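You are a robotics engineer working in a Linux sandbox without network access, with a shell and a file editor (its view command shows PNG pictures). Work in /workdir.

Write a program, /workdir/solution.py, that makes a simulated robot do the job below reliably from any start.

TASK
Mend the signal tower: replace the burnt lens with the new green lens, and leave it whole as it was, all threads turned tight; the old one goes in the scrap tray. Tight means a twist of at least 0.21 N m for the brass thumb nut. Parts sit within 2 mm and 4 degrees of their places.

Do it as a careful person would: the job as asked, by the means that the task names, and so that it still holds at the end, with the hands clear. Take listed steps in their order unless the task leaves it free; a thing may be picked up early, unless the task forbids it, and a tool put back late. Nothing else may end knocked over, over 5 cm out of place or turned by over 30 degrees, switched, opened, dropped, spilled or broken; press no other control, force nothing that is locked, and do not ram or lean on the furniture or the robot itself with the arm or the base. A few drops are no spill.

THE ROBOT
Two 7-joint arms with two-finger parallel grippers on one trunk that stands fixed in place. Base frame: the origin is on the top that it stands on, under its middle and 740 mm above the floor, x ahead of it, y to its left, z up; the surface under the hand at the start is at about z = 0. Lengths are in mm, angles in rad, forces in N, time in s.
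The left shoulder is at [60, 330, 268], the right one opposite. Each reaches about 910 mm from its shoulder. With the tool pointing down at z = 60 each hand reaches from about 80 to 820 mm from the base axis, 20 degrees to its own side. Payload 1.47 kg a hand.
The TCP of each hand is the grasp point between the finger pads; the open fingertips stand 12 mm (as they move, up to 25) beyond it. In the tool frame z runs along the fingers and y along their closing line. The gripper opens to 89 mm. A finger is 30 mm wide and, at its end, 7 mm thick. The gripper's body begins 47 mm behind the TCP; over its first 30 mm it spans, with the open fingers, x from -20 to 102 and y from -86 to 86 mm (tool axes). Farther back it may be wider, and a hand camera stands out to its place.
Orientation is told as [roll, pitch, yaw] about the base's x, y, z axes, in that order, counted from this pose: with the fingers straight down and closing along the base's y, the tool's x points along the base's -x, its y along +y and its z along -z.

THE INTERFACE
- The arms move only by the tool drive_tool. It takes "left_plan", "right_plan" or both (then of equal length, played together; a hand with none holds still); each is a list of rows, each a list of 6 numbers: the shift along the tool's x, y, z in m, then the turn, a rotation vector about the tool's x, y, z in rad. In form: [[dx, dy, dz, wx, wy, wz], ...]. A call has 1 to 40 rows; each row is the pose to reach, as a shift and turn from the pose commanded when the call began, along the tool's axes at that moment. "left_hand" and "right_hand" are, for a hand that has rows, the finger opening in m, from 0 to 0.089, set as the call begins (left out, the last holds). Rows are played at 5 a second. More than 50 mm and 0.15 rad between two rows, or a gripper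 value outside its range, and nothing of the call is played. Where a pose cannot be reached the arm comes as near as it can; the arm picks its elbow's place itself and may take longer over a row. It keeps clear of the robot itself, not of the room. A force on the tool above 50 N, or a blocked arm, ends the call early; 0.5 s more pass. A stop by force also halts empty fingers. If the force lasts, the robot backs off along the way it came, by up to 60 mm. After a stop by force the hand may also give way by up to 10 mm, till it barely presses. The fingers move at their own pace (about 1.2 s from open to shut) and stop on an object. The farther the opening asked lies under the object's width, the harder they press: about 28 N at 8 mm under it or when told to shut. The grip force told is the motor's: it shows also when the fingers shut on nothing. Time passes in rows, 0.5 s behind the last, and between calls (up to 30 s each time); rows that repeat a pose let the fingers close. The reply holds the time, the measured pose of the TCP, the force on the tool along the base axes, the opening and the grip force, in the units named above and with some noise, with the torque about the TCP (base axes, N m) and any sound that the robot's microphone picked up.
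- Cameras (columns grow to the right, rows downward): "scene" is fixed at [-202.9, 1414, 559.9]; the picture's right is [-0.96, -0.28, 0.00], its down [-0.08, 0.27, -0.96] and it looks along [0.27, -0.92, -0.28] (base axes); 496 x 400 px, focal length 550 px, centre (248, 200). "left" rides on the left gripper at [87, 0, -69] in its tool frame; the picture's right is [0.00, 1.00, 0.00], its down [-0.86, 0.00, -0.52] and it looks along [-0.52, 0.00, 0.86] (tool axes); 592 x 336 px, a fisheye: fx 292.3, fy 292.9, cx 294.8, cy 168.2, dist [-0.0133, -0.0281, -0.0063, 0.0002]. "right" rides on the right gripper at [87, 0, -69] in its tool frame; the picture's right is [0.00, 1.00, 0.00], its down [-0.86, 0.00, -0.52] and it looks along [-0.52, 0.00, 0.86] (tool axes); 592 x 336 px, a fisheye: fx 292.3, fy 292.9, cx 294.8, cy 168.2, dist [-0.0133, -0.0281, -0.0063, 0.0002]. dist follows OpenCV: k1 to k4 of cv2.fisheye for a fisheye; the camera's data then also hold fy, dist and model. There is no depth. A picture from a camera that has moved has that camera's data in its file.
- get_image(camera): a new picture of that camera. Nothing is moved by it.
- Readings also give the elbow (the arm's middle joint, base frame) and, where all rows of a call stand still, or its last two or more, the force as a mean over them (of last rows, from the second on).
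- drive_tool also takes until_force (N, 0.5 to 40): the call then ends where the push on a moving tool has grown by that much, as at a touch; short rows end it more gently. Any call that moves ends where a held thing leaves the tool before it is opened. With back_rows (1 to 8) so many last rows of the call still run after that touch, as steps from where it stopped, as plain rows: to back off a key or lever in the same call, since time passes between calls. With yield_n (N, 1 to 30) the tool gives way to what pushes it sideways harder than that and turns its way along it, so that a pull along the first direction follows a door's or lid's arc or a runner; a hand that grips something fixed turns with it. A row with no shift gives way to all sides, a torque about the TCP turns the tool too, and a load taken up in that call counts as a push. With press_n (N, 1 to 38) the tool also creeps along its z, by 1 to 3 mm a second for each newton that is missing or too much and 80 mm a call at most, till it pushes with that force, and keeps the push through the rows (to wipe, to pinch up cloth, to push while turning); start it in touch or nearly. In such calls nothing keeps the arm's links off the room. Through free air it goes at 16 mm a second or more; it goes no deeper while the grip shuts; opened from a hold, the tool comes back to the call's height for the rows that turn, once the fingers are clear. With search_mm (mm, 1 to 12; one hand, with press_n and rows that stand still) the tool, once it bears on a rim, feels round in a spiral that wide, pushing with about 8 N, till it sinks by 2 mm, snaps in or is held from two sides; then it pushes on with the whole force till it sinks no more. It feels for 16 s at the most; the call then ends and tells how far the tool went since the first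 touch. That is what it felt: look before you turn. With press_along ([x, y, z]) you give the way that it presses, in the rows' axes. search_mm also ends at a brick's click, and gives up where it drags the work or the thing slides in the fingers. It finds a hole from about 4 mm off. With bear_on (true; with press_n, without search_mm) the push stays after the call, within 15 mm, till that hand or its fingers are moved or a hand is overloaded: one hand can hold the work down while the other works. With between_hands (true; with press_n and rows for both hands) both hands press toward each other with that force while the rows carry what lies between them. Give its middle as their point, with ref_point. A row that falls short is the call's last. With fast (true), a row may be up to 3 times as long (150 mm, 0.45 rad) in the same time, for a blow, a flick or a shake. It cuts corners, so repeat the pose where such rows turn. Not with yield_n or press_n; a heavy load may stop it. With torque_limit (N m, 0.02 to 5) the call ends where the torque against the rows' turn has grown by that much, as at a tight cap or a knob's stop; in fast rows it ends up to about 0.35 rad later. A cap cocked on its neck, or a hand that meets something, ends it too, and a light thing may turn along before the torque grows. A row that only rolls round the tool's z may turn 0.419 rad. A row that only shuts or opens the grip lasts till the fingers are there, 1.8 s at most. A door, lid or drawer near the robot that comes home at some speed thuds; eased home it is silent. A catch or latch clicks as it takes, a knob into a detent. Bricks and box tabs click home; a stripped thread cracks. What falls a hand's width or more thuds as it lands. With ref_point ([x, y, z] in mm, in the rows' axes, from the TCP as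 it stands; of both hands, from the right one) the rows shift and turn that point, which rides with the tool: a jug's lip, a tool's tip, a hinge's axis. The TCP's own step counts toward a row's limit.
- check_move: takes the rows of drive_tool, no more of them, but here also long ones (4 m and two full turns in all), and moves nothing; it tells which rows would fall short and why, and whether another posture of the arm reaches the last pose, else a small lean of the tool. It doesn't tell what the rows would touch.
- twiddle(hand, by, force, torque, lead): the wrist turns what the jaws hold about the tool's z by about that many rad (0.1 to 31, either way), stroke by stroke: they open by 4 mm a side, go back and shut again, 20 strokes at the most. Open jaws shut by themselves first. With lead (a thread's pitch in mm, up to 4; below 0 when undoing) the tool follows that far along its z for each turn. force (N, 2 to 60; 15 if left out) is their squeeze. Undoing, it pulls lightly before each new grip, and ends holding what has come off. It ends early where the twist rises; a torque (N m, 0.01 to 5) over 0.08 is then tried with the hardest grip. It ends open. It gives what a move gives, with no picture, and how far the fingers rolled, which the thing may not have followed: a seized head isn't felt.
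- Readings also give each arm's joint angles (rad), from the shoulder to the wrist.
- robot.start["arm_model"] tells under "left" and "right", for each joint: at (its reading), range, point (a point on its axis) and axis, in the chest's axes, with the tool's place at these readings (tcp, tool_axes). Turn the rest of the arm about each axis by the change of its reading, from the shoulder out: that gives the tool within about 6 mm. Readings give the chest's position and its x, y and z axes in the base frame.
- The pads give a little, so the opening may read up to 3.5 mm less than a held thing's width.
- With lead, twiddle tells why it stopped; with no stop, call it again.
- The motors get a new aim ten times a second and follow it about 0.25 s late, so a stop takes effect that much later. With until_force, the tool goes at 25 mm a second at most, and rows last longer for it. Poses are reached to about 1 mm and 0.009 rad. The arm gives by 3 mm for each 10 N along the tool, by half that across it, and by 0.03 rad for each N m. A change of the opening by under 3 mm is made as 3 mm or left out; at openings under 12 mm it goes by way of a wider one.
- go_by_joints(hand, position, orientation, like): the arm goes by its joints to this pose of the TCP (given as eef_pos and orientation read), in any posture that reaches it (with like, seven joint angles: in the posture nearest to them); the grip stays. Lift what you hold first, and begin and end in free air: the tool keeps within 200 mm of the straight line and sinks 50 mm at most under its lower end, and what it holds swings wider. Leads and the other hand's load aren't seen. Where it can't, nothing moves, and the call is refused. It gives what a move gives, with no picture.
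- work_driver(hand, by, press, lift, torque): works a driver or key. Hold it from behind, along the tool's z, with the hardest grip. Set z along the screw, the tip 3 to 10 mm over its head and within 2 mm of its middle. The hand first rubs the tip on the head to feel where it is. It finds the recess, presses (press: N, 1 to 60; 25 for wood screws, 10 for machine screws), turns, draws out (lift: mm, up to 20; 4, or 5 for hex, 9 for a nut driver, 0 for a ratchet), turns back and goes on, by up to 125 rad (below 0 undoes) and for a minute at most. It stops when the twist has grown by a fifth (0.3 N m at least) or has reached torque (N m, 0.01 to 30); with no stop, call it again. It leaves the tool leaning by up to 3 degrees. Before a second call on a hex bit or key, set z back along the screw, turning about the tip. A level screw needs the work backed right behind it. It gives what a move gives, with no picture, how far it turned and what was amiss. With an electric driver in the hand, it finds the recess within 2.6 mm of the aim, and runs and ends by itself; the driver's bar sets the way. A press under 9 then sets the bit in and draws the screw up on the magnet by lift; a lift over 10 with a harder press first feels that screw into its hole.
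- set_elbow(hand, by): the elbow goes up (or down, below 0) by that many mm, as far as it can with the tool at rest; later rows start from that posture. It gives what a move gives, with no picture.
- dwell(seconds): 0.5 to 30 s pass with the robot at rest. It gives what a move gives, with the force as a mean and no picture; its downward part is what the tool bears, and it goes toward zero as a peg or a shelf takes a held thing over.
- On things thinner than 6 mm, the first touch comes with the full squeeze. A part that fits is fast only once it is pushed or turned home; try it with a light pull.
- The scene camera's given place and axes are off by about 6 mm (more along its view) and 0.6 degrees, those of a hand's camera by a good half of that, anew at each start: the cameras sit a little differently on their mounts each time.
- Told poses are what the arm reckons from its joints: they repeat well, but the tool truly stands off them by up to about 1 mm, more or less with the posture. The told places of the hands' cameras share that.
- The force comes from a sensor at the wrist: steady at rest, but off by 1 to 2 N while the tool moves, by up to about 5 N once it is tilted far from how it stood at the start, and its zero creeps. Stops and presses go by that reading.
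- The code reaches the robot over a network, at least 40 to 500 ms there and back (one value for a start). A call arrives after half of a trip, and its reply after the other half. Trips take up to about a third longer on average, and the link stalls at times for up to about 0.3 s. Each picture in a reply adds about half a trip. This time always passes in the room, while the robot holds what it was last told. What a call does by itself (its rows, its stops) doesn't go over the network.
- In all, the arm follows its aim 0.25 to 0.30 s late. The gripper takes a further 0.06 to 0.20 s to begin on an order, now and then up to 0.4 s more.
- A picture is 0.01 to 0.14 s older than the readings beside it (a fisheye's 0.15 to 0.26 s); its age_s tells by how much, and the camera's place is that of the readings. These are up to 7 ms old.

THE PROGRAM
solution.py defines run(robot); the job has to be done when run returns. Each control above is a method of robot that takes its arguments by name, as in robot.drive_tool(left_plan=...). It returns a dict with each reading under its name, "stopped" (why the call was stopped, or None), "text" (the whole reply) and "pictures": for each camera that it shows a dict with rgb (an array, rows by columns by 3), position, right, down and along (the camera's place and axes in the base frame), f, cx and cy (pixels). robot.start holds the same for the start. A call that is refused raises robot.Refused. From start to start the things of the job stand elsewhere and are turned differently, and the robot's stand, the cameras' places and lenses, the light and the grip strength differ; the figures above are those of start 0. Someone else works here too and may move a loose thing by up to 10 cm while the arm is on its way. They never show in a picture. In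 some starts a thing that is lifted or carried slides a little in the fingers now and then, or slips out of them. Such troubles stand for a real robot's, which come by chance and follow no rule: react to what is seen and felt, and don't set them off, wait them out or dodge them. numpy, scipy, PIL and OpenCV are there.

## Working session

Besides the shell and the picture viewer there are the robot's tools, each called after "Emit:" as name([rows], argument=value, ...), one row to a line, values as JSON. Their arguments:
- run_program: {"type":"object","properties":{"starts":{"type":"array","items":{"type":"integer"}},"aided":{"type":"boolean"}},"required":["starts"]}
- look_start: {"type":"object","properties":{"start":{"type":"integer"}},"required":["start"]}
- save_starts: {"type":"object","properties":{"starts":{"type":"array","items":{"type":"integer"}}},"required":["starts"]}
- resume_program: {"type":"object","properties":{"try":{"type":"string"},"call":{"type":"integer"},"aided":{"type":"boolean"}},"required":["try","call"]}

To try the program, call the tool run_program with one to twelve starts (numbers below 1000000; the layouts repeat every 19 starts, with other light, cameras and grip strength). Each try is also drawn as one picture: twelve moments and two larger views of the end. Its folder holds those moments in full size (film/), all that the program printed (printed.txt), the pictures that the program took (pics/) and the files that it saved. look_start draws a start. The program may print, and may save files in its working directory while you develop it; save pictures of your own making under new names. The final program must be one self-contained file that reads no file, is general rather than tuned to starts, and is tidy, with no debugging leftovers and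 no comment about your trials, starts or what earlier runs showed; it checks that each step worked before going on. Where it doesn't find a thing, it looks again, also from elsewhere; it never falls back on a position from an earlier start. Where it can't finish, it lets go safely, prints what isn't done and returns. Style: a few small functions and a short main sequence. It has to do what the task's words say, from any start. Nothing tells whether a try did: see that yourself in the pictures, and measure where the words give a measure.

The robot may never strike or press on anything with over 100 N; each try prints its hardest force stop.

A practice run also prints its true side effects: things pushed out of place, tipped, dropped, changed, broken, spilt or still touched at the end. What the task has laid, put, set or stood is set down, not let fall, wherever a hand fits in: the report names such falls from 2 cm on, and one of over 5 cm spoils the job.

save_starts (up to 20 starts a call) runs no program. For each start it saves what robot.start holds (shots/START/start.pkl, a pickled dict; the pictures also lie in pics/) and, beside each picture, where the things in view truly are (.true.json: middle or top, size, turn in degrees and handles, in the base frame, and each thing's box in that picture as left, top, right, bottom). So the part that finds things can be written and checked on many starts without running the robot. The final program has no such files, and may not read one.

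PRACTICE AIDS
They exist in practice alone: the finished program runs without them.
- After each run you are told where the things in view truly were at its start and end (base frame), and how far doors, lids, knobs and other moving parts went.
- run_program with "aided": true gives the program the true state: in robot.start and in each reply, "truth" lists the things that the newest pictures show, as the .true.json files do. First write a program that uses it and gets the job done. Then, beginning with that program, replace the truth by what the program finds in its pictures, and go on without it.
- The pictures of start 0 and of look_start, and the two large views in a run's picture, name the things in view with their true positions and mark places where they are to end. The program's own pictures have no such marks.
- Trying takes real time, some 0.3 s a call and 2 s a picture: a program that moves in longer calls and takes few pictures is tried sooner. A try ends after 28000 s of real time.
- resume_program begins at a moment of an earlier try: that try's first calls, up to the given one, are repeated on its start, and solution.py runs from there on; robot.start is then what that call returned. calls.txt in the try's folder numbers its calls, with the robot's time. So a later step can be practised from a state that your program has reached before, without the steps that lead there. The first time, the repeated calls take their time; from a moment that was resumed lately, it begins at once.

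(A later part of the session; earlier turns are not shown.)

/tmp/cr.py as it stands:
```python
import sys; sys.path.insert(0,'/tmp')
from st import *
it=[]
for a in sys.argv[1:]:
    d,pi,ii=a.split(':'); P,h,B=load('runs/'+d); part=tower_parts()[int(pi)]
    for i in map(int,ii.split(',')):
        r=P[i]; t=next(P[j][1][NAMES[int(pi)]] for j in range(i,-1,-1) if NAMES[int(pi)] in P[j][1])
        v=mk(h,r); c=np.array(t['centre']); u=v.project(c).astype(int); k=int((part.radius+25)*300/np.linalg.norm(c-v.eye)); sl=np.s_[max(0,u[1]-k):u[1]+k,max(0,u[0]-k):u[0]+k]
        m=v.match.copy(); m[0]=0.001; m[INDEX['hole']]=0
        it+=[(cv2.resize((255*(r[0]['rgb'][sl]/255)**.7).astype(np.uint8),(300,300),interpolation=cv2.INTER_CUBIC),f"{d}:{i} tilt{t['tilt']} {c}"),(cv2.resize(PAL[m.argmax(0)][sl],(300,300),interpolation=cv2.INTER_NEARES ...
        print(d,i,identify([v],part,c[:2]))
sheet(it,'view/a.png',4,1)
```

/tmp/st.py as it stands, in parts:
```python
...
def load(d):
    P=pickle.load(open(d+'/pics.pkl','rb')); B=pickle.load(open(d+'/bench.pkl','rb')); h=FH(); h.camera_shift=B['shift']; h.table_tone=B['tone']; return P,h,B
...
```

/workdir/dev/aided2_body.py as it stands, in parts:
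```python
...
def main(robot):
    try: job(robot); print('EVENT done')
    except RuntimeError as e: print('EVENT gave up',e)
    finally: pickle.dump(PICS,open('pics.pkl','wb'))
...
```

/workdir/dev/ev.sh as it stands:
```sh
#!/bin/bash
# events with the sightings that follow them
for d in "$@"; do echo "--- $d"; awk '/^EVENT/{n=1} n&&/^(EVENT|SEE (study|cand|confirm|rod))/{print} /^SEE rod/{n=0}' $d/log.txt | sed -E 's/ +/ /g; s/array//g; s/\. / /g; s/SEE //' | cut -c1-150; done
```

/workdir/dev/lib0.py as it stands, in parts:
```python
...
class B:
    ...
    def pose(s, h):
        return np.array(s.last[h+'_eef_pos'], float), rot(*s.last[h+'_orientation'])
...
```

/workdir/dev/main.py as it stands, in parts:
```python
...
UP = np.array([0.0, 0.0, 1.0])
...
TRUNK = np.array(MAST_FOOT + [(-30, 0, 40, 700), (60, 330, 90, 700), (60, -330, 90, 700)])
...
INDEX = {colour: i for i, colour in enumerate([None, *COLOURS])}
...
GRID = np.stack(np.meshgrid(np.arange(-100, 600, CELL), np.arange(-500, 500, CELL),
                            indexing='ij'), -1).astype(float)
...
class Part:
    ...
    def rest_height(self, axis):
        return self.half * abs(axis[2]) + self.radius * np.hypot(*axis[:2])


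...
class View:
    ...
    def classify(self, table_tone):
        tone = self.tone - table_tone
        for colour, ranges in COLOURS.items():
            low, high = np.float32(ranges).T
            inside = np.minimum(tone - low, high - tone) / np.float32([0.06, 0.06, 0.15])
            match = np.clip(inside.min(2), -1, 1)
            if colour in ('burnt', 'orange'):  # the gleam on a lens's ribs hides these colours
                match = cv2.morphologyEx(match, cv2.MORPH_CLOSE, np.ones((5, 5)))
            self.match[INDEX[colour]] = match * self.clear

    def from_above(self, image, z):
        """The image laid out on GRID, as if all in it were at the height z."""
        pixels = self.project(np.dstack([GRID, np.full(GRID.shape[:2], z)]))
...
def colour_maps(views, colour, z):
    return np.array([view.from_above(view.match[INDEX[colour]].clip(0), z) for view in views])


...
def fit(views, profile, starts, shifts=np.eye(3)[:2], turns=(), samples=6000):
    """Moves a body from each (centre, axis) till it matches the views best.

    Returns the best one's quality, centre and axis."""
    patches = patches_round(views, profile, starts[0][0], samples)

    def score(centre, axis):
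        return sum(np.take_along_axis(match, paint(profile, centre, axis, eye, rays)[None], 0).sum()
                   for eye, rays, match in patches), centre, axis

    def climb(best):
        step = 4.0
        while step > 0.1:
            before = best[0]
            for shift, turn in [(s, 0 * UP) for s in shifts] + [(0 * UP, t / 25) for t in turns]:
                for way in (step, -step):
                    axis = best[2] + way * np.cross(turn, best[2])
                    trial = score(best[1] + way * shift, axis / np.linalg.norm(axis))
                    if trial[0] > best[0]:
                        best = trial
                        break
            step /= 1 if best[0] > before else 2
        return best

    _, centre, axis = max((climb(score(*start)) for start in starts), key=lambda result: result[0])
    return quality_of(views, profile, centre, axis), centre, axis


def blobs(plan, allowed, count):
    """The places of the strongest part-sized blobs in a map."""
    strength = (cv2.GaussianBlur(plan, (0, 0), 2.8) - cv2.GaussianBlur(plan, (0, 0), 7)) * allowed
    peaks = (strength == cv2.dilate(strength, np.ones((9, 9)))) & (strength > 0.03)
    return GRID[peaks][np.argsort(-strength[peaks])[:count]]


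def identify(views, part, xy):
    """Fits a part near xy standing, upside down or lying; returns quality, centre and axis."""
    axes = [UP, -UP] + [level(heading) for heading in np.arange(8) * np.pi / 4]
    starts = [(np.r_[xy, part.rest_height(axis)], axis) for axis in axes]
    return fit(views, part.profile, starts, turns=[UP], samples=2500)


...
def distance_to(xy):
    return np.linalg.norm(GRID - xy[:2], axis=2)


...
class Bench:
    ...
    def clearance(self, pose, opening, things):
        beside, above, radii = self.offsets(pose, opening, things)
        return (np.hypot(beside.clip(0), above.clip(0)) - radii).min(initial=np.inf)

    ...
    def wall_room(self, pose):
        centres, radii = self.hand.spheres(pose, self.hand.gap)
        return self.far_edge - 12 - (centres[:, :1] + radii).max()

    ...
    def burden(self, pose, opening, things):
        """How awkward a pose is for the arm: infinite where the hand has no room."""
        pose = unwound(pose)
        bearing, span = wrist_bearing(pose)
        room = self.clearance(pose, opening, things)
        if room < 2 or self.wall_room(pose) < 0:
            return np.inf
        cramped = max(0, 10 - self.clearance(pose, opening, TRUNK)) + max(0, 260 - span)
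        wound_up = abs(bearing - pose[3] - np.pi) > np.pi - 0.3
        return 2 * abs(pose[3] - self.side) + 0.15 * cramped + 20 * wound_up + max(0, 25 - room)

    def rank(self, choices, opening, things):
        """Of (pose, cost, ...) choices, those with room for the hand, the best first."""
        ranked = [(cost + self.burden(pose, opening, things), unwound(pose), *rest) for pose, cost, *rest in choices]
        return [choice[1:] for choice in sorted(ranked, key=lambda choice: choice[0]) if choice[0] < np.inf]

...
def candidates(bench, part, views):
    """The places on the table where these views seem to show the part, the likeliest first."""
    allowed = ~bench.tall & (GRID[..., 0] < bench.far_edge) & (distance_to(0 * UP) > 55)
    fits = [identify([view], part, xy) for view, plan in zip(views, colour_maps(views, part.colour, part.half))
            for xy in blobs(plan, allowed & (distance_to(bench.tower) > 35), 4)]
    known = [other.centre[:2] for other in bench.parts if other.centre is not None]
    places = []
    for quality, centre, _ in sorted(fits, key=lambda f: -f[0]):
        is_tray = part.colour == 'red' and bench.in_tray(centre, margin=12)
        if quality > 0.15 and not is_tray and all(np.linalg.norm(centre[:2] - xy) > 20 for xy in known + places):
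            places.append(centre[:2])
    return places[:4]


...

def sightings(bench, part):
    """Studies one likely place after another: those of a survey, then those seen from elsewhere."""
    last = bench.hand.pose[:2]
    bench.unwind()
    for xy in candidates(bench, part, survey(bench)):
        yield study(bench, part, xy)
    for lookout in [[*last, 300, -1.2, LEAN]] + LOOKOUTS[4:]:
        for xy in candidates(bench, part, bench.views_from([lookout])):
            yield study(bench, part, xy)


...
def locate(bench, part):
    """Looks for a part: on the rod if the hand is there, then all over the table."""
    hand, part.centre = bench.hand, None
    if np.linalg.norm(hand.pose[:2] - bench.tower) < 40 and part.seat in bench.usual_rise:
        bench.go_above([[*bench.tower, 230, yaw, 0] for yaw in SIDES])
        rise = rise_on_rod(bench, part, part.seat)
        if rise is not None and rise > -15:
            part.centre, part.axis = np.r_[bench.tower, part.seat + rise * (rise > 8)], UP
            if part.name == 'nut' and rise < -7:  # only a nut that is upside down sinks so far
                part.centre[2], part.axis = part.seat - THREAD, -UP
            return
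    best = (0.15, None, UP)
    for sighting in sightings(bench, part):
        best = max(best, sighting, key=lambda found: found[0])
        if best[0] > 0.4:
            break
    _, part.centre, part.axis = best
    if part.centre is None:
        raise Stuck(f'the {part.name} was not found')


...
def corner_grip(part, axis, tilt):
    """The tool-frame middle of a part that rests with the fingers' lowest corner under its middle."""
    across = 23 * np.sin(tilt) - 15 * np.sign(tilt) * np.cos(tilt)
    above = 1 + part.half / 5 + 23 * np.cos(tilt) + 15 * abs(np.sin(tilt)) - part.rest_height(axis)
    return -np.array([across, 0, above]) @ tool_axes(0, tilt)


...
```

View /workdir/view/a.png

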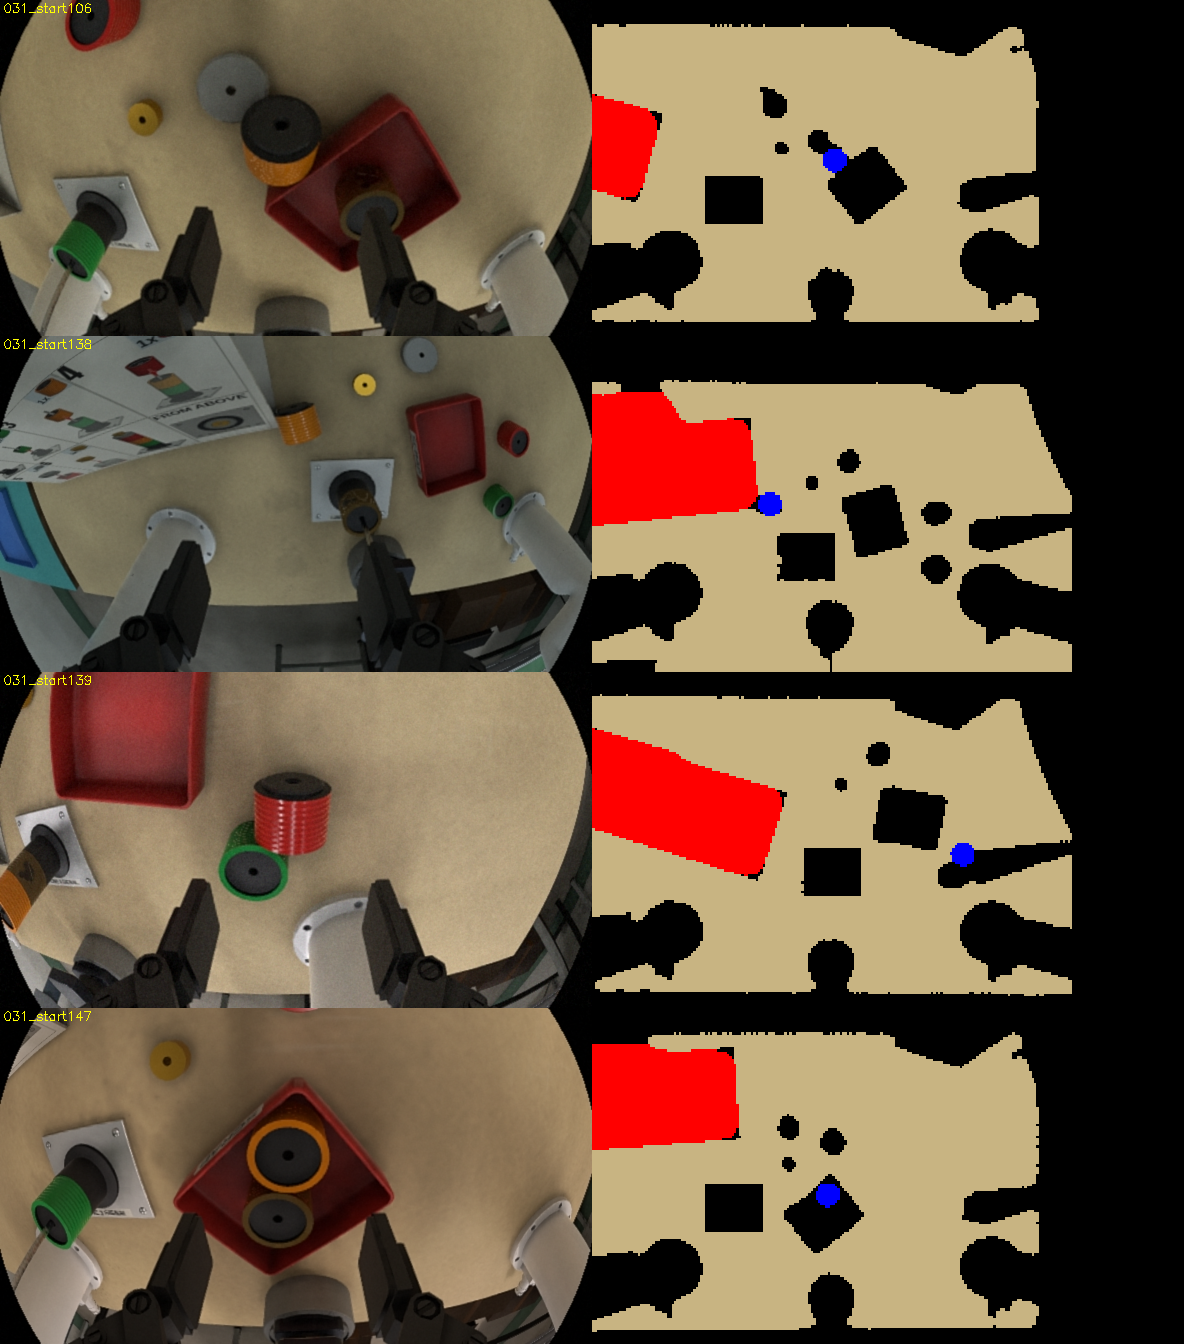

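```bash
cd /workdir; dev/ev.sh runs/031_start134 | cut -c1-140; dev/ev.sh runs/031_start96 | head -32| cut -c1-140; grep -A8 -B8 "EVENT pick green" runs/031_start137/log.txt | cut -c1-200 | head -12;  grep -B3 "the arm fell short" runs/031_start141/log.txt runs/031_start106/log.txt | cut -c1-240; n=$(python3 -c "import pickle;print(len(pickle.load(open('runs/031_start134/pics.pkl','rb'))))"); python3 /tmp/cr.py 031_start134:4:$((n-7)),$((n-6)),$((n-4)),$((n-3))
```

```text
--- runs/031_start134
EVENT forced drop at [204.75 103.13 238.25 -0.88 0.52]
EVENT scrap burnt lens dropped
cand burnt lens [([ 198., -131.])]
study burnt lens 0.46 [ 201.75 -131.38 25 ] [-0.01 1 0 ] true [[201.0, -130.0, 25.0], 90]
confirm burnt lens [ 202 -129.88 25 ] [-0.06 1 0 ] moved 1.5 q 0.33 err [1 0.12 0 ] tilt 90
EVENT forced drop at [ 266.71 -185.49 100 -0.94 0.71]
EVENT set_aside burnt lens dropped
cand burnt lens [([ 272., -116.]), ([383., 50.])]
study burnt lens 0.04 [ 271.75 -117.12 29 ] [ 0.97 -0.24 0 ] true [[273.0, -117.0, 29.0], 90]
study burnt lens 0.11 [364.5 39.62 20 ] [0 0 1.] true [[273.0, -117.0, 29.0], 90]
cand burnt lens [([ 272., -116.])]
study burnt lens -0.0 [ 270.62 -117.88 29 ] [ 0.96 -0.27 0 ] true [[273.0, -117.0, 29.0], 90]
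cand burnt lens []
cand burnt lens []
EVENT locate burnt lens the burnt lens was not found
--- runs/031_start96
EVENT forced drop at [237.38 102.24 242.2 -1.18 0.31]
EVENT set_aside cover dropped
cand cover [([343., 183.]), ([153., 178.]), ([151., 149.]), ([195., 99.])]
study cover 0.89 [343.88 184.75 9 ] [ 0 0 -1.] true [[344.0, 185.0, 9.0], 180]
confirm cover [343.62 184.25 9 ] [ 0 0 -1.] moved 0.6 q 0.7 err [-0.38 -0.75 0 ] tilt 180
confirm cover [363.99 70.11 25.05] [0.71 0.7 0 ] moved 0.9 q 0.7 err [-1.01 0.11 1.05] tilt 90
confirm cover [328.11 30.61 9.05] [ 0 0 -1.] moved 55.7 q 0.36 err [-36.89 -39.39 -14.95] tilt 90
EVENT confirm cover it is not where it was
EVENT pick cover it is not where it was
cand cover [([154., 179.]), ([ -16., -388.]), ([150., 149.]), ([364., 70.])]
study cover 0.0 None None true [[365.0, 70.0, 24.0], 90]
study cover 0.0 None None true [[365.0, 70.0, 24.0], 90]
study cover 0.0 None None true [[365.0, 70.0, 24.0], 90]
study cover 0.51 [364.5 70 25 ] [0.65 0.76 0 ] true [[365.0, 70.0, 24.0], 90]
confirm cover [334.12 32.5 9 ] [0 0 1.] moved 50.8 q 0.38 err [-30.88 -37.5 -15 ] tilt 90
EVENT confirm cover it is not where it was
EVENT pick cover it is not where it was
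cand cover [([365., 70.]), ([153., 175.]), ([197., 100.]), ([151., 150.])]
study cover 0.53 [364.88 69.88 25 ] [0.65 0.76 0 ] true [[365.0, 70.0, 24.0], 90]
confirm cover [334.12 33.5 9 ] [0 0 1.] moved 50.2 q 0.34 err [-30.88 -36.5 -15 ] tilt 90
EVENT confirm cover it is not where it was
EVENT pick cover it is not where it was
cand cover [([366., 70.]), ([197., 100.]), ([ -16., -388.]), ([ 26., 468.])]
study cover 0.56 [364 70.12 25 ] [0.66 0.75 0 ] true [[365.0, 70.0, 24.0], 90]
confirm cover [330.62 31.5 9 ] [ 0 0 -1.] moved 53.5 q 0.34 err [-34.38 -38.5 -15 ] tilt 90
confirm cover [340.75 61.62 9 ] [0 0 1.] moved 31.8 q 0.5 err [-24.25 -8.38 -15 ] tilt 90
confirm cover [355.38 63.62 9 ] [ 0 0 -1.] moved 14.8 q 0.16 err [ -9.62 -6.38 -15 ] tilt 90
EVENT pick cover it keeps moving
cand cover [([365., 70.]), ([211., 188.]), ([ -5., -41.]), ([ 23., 465.])]
study cover 0.54 [365.12 69.88 25 ] [0.65 0.76 0 ] true [[365.0, 70.0, 24.0], 90]
confirm cover [333.12 33.25 9 ] [0 0 1.] moved 51.2 q 0.38 err [-31.88 -36.75 -15 ] tilt 90
#334 drive plan=10 | [  33.7 -128.4  140.9] [0.   0.52 0.4 ] F [-0.1, 0.2, 0.8] gap 67.5 q [ 1.5 -0.6 -0.3  2.9  0.3  1.2 -2.3] t 687.4
#335 drive plan=1 hand=0.066 | [  33.9 -128.2  141. ] [-0.    0.52  0.39] F [-0.2, 0.1, 0.9] gap 67.5 q [ 1.5 -0.6 -0.3  2.9  0.3  1.2 -2.3] t 688.3
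#336 drive plan=2 | [  33.2 -127.3   95. ] [-0.    0.52  0.4 ] F [-0.3, 0.0, 0.8] gap 67.5 q [ 1.6 -0.5 -0.3  2.9  0.3  1.  -2.4] t 689.4
#338 pic 48
SEE confirm green lens [  24.5  -131.25   20.  ] [0. 0. 1.] moved 0.6 q 0.78 err [-0.5  -0.25  0.  ] tilt 0
#339 drive plan=1 | [  34.1 -127.9   95. ] [-0.    0.52  0.39] F [-0.3, 0.1, 0.8] gap 67.5 q [ 1.6 -0.5 -0.3  2.9  0.3  1.  -2.4] t 691.8
#340 drive plan=12 until_force=6 | [  34.1 -126.7   60.1] [0.   0.52 0.39] F [0.0, -0.3, 4.5] gap 65.6 q [ 1.6 -0.3 -0.3  2.9  0.4  0.9 -2.5] t 694.3
     | stopped in row 9 (right hand): TOUCH; the commanded pose now lies on the row's line, as far along as the tool got
EVENT pick green lens the fingers met something
#341 drive plan=1 hand=0.066 | [  34.1 -126.6   60.1] [0.   0.52 0.39] F [0.1, -0.5, 4.2] gap 65.6 q [ 1.6 -0.3 -0.3  2.9  0.4  0.9 -2.5] t 695.1
== locate green lens
#343 drive plan=20 | [289.6  39.3 360.2] [-0.    0.52 -1.2 ] F [-0.6, -0.9, 0.1] gap 65.1 q [ 1.1 -0.4 -0.3  2.1  0.4  1.1 -1.2] t 700.0
runs/031_start141/log.txt-#400 drive plan=1 until_force=4 | [184.7 201.9 174. ] [ 0.01  0.   -1.57] F [2.3, 2.2, 7.8] gap 50.2 q [ 1.1  0.3  0.3  1.8 -0.1  1.  -0.1] t 905.2
runs/031_start141/log.txt-#401 drive plan=1 hand=0.068 | [184.6 202.  174.1] [ 0.01  0.   -1.57] F [1.2, -0.3, 0.3] gap 68.0 q [ 1.1  0.3  0.3  1.8 -0.1  1.  -0.1] t 907.0
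runs/031_start141/log.txt-#402 drive plan=2 | [184.1 197.6 170.6] [-0.   -0.01 -1.57] F [0.9, 0.0, 0.3] gap 68.0 q [ 1.1  0.3  0.3  1.8 -0.1  1.  -0.2] t 908.2
runs/031_start141/log.txt:EVENT mount cover the arm fell short
--
runs/031_start106/log.txt-#352 drive plan=13 | [270.9  48.6  99.7] [ 0.    0.52 -2.44] F [0.1, 0.5, -0.3] gap 48.7 q [ 2.4  0.7 -1.6  2.4 -1.8 -0.5  2.3] t 742.8
runs/031_start106/log.txt-#353 drive plan=12 | [196.9 164.8 238.3] [ 0.    0.52 -2.38] F [-0.2, 0.3, 0.0] gap 48.7 q [ 2.4  0.9 -1.6  1.7 -2.2 -1.   3. ] t 746.1
runs/031_start106/log.txt-     | right hand out of reach, approached as far as the arm can: row 11 (row 11: the arm would meet the robot's body; short by 9.0 mm and 0.0 rad)
runs/031_start106/log.txt:EVENT mount orange lens the arm fell short
031_start134 38 (np.float32(0.327337), array([ 269.25, -132.75,   25.  ]), array([ 0.98, -0.22,  0.  ]))
031_start134 39 (np.float32(0.20530562), array([ 245.5, -109.5,   25. ]), array([ 0.19, -0.98,  0.  ]))
031_start134 41 (np.float32(0.30344117), array([ 274.12, -117.75,   25.  ]), array([ 0.97, -0.23,  0.  ]))
031_start134 42 (np.float32(0.20058922), array([ 257.5, -117. ,   25. ]), array([0.44, 0.9 , 0.  ]))
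```

View /workdir/view/a.png

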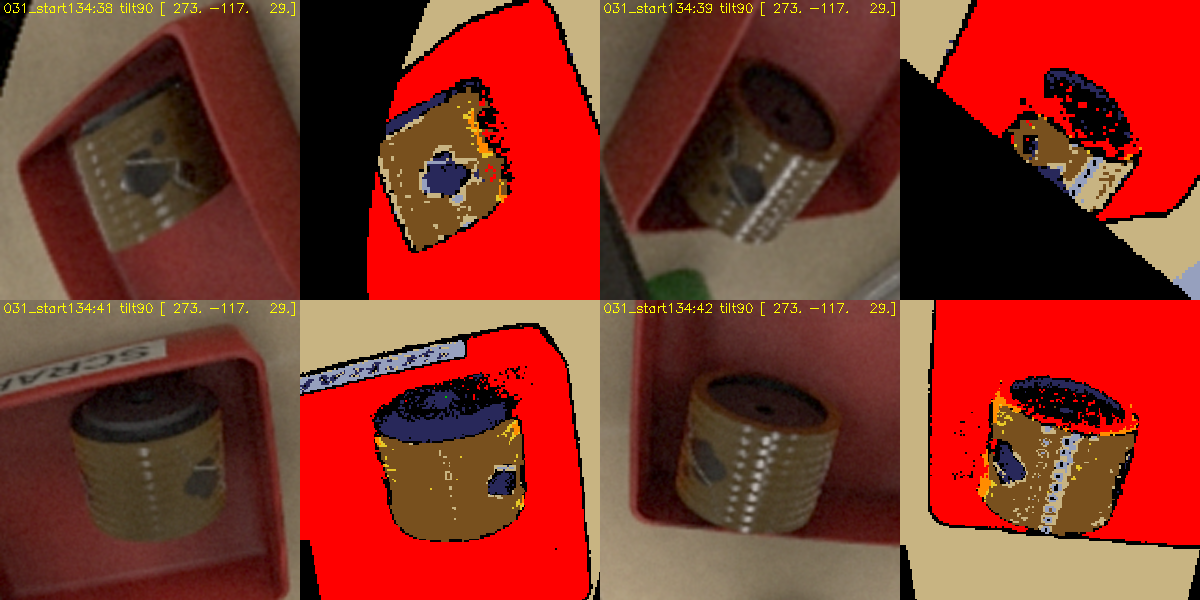

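```bash
cd /workdir; grep -B16 "EVENT mount cover the arm fell short" runs/031_start141/log.txt | cut -c1-260; python3 - <<'EOF'
s=open('dev/main.py').read()
def rep(a,b,n=1):
    global s
    assert s.count(a)==n,(s.count(a),a)
    s=s.replace(a,b)
def span(a,b,new):
    global s
    i=s.index(a); j=s.index(b,i); s=s[:i]+new+s[j:]
rep("""            self.match[INDEX[colour]] = match * self.clear
""","""            self.match[INDEX[colour]] = match * self.clear
        black, dark = self.match[INDEX['black']], self.match[INDEX['hole']]
        np.maximum(black, dark.clip(max=0.3), out=black)  # black takes on the tint of things nearby
""")
rep("""    def climb(best):
        step = 4.0
""","""    def climb(start):
        best, step = score(*start), 4.0
""")
rep("if trial[0] > best[0]:\n","if trial[0] > best[0] and np.linalg.norm(trial[1] - start[0]) < 25:\n")
rep("max((climb(score(*start)) for start in starts), key","max(map(climb, starts), key")
span("        if room < 2 or self.wall_room","    def rank(",'''        if room < -8 or self.wall_room(pose) < 0:
            return np.inf
        cramped = max(0, 10 - self.clearance(pose, opening, TRUNK)) + max(0, 260 - span)
        wound_up = abs(bearing - pose[3] - np.pi) > np.pi - 0.3
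        bent_back = max(0, -pose[4] * np.cos(pose[3] - bearing) - 0.35)
        return (2 * abs(pose[3] - self.side) + 0.15 * cramped + 20 * wound_up + 50 * bent_back
                + max(0, 25 - room) + (room < 2) * (120 - 10 * room))

''')
rep("""    above = 1 + part.half / 5 + 23 * np.cos(tilt) + 15 * abs(np.sin(tilt)) - part.rest_height(axis)
""","""    above = 23 * np.cos(tilt) + 15 * abs(np.sin(tilt)) - min(part.rest_height(axis) - 2.5, 8)
""")
rep('''def sightings(bench, part):
    """Studies one likely place after another: those of a survey, then those seen from elsewhere."""
    last = bench.hand.pose[:2]
''','''def sightings(bench, part, last):
    """Studies one likely place after another: those of a survey, then those seen from elsewhere."""
''')
rep("""    hand, part.centre = bench.hand, None
    if np.linalg.norm(hand.pose[:2] - bench.tower) < 40""","""    last = (bench.hand.pose if part.centre is None else part.centre)[:2]
    part.centre = None
    if np.linalg.norm(last - bench.tower) < 40""")
rep("in sightings(bench, part):","in sightings(bench, part, last):")
rep('''"""Looks for a part: on the rod if the hand is there, then all over the table."""''','''"""Looks for a part: on the rod if it was last there, then all over the table."""''')
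rep("""    allowed = ~bench.tall & (GRID[..., 0] < bench.far_edge) & (distance_to(0 * UP) > 55)
    fits = [identify([view], part, xy) for view, plan in zip(views, colour_maps(views, part.colour, part.half))
            for xy in blobs(plan, allowed & (distance_to(bench.tower) > 35), 4)]
""","""    allowed = ~bench.tall & (GRID[..., 0] < bench.far_edge)
    allowed &= (distance_to(0 * UP) > 55) & (distance_to(bench.tower) > 35)
    if part.colour == 'red':  # as is the tray
        allowed &= distance_to(bench.tray) > 70
    fits = [identify([view], part, xy) for view, plan in zip(views, colour_maps(views, part.colour, part.half))
            for xy in blobs(plan, allowed, 4)]
""")
open('dev/main.py','w').write(s)
EOF
python3 /tmp/cr.py 031_start134:4:38,39,41,42 030_start106:4:75; (python3 /tmp/bm.py 'runs/0[23][40]_start[189]*' | grep -E "med") & python3 /tmp/bm2.py 'runs/02[48]_*'; wait
```

```text
#389 drive plan=1 hand=0.066 | [173.   46.4  99.8] [ 0.    0.   -0.98] F [1.2, 0.1, -0.1] gap 66.0 q [ 0.9 -0.   0.3  2.5  0.   0.7 -0.9] t 868.2
#390 drive plan=1 | [173.1  46.7  88.8] [ 0.    0.   -0.98] F [1.1, -0.1, 0.3] gap 66.0 q [ 0.9 -0.   0.3  2.5  0.   0.6 -0.9] t 869.3
#392 pic 51
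SEE confirm cover [173.75  45.75   9.  ] [0. 0. 1.] moved 0.9 q 0.86 err [-0.25 -0.25  0.  ] tilt 0
#393 drive plan=1 | [173.3  45.2  88.9] [ 0.    0.   -0.98] F [1.1, -0.1, 0.2] gap 66.0 q [ 0.9 -0.   0.3  2.5  0.   0.6 -0.9] t 872.2
#394 drive plan=12 until_force=6 | [173.8  45.8  28.2] [-0.    0.   -0.98] F [1.1, 0.0, 0.4] gap 66.0 q [ 1.1  0.2  0.2  2.5 -0.1  0.5 -0.8] t 875.4
#395 drive plan=1 hand=0.038 | [173.7  45.5  28.3] [-0.    0.   -0.98] F [1.1, 0.0, 0.7] gap 50.2 q [ 1.1  0.2  0.2  2.5 -0.1  0.5 -0.8] t 877.0
== mount cover
#397 drive plan=16 | [184.9 200.9 242.3] [-0.01  0.   -1.57] F [1.2, 0.0, 0.2] gap 50.2 q [ 1.1  0.3  0.3  1.7 -0.1  1.2 -0.2] t 881.2
#398 drive plan=23 until_force=4 | [185.2 200.7 188.3] [ 0.    0.   -1.58] F [1.0, -0.8, 0.0] gap 50.2 q [ 1.1  0.3  0.3  1.8 -0.1  1.1 -0.2] t 886.0
     | stopped in row 20 (right hand): TOUCH; the commanded pose now lies on the row's line, as far along as the tool got
#399 drive plan=3 press_n=8 search_mm=5 | [184.2 202.  174.1] [ 0.02  0.   -1.57] F [1.5, 3.3, 6.3] gap 50.2 q [ 1.1  0.3  0.3  1.8 -0.1  1.  -0.1] t 904.2
     | the right tool went since the first touch: [-0.9, 1.4, -2.3]
#400 drive plan=1 until_force=4 | [184.7 201.9 174. ] [ 0.01  0.   -1.57] F [2.3, 2.2, 7.8] gap 50.2 q [ 1.1  0.3  0.3  1.8 -0.1  1.  -0.1] t 905.2
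#401 drive plan=1 hand=0.068 | [184.6 202.  174.1] [ 0.01  0.   -1.57] F [1.2, -0.3, 0.3] gap 68.0 q [ 1.1  0.3  0.3  1.8 -0.1  1.  -0.1] t 907.0
#402 drive plan=2 | [184.1 197.6 170.6] [-0.   -0.01 -1.57] F [0.9, 0.0, 0.3] gap 68.0 q [ 1.1  0.3  0.3  1.8 -0.1  1.  -0.2] t 908.2
EVENT mount cover the arm fell short
031_start134 38 (np.float32(0.26580563), array([ 269., -124.,   25.]), array([ 0.93, -0.38,  0.  ]))
031_start134 39 (np.float32(0.048989303), array([ 272.  , -120.88,   25.  ]), array([-0.95,  0.3 ,  0.  ]))
031_start134 41 (np.float32(0.65822333), array([ 274.  , -117.75,   25.  ]), array([ 0.97, -0.24,  0.  ]))
031_start134 42 (np.float32(0.29707628), array([ 274.5 , -118.75,   25.  ]), array([-0.96,  0.28,  0.  ]))
030_start106 75 (np.float32(0.32607698), array([270.88, 192.25,  25.  ]), array([-0.99, -0.17,  0.  ]))
absent cover 33 [-9.   -9.   -9.   -9.   -1.31]
absent nut 33 [-9. -9. -9. -9. -9.]
absent orange lens 33 [-9. -9. -9. -9. -9.]
absent red lens 33 [-9.  -9.  -9.  -9.  -0.3]
cal 108 [0.6  0.75 0.82 0.86 0.92]
dz burnt 17 [-1.62  1.03  2.88  4.15  4.5 ]
dz cover 33 [-0.62 -0.12  0.38  1.35  1.5 ]
dz green 16 [-0.38  0.06  1.69  3.31  3.88]
dz nut 76 [-4.75 -1.75  0.5   0.94  1.5 ]
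dz orange 33 [-0.12  0.5   1.75  3.    4.62]
dz red 33 [0.12 0.68 2.38 3.75 4.25]
rod burnt 17 [0.38 0.39 0.47 0.53 0.61]
rod cover 33 [0.76 0.81 0.9  0.95 0.97]
rod green 16 [0.6  0.62 0.67 0.71 0.74]
rod nut 76 [0.71 0.8  0.88 0.92 0.93]
rod orange 33 [0.33 0.41 0.47 0.51 0.54]
rod red 33 [0.4  0.51 0.63 0.69 0.73]
tower 18 [0.58 0.6  0.66 0.7  0.7 ]
brass thumb nut 0 15 q min 0.84 med 0.91 err max 2.1 false max -0.45
brass thumb nut 1 9 q min 0.67 med 0.77 err max 1.3 false max -0.51
brass thumb nut 2 8 q min 0.56 med 0.84 err max 1.9 false max 0.10
grey tower cover 0 15 q min 0.54 med 0.90 err max 2.1 false max -0.05
grey tower cover 1 2 q min 0.29 med 0.49 err max 1.3 false max -0.26
grey tower cover 2 4 q min 0.36 med 0.86 err max 17.4 false max -0.58
red lens 0 15 q min 0.64 med 0.79 err max 2.0 false max 0.00
red lens 1 4 q min 0.39 med 0.74 err max 2.2 false max -0.43
orange lens 0 15 q min 0.52 med 0.71 err max 2.0 false max 0.32
orange lens 1 8 q min 0.27 med 0.71 err max 6.2 false max -0.37
orange lens 2 1 q min 0.79 med 0.79 err max 1.5 false max -0.17
burnt lens 0 13 q min 0.45 med 0.56 err max 2.9 false max 0.59
burnt lens 1 8 q min 0.31 med 0.48 err max 4.0 false max -0.34
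green lens 0 17 q min 0.88 med 0.92 err max 1.7 false max -0.27
```

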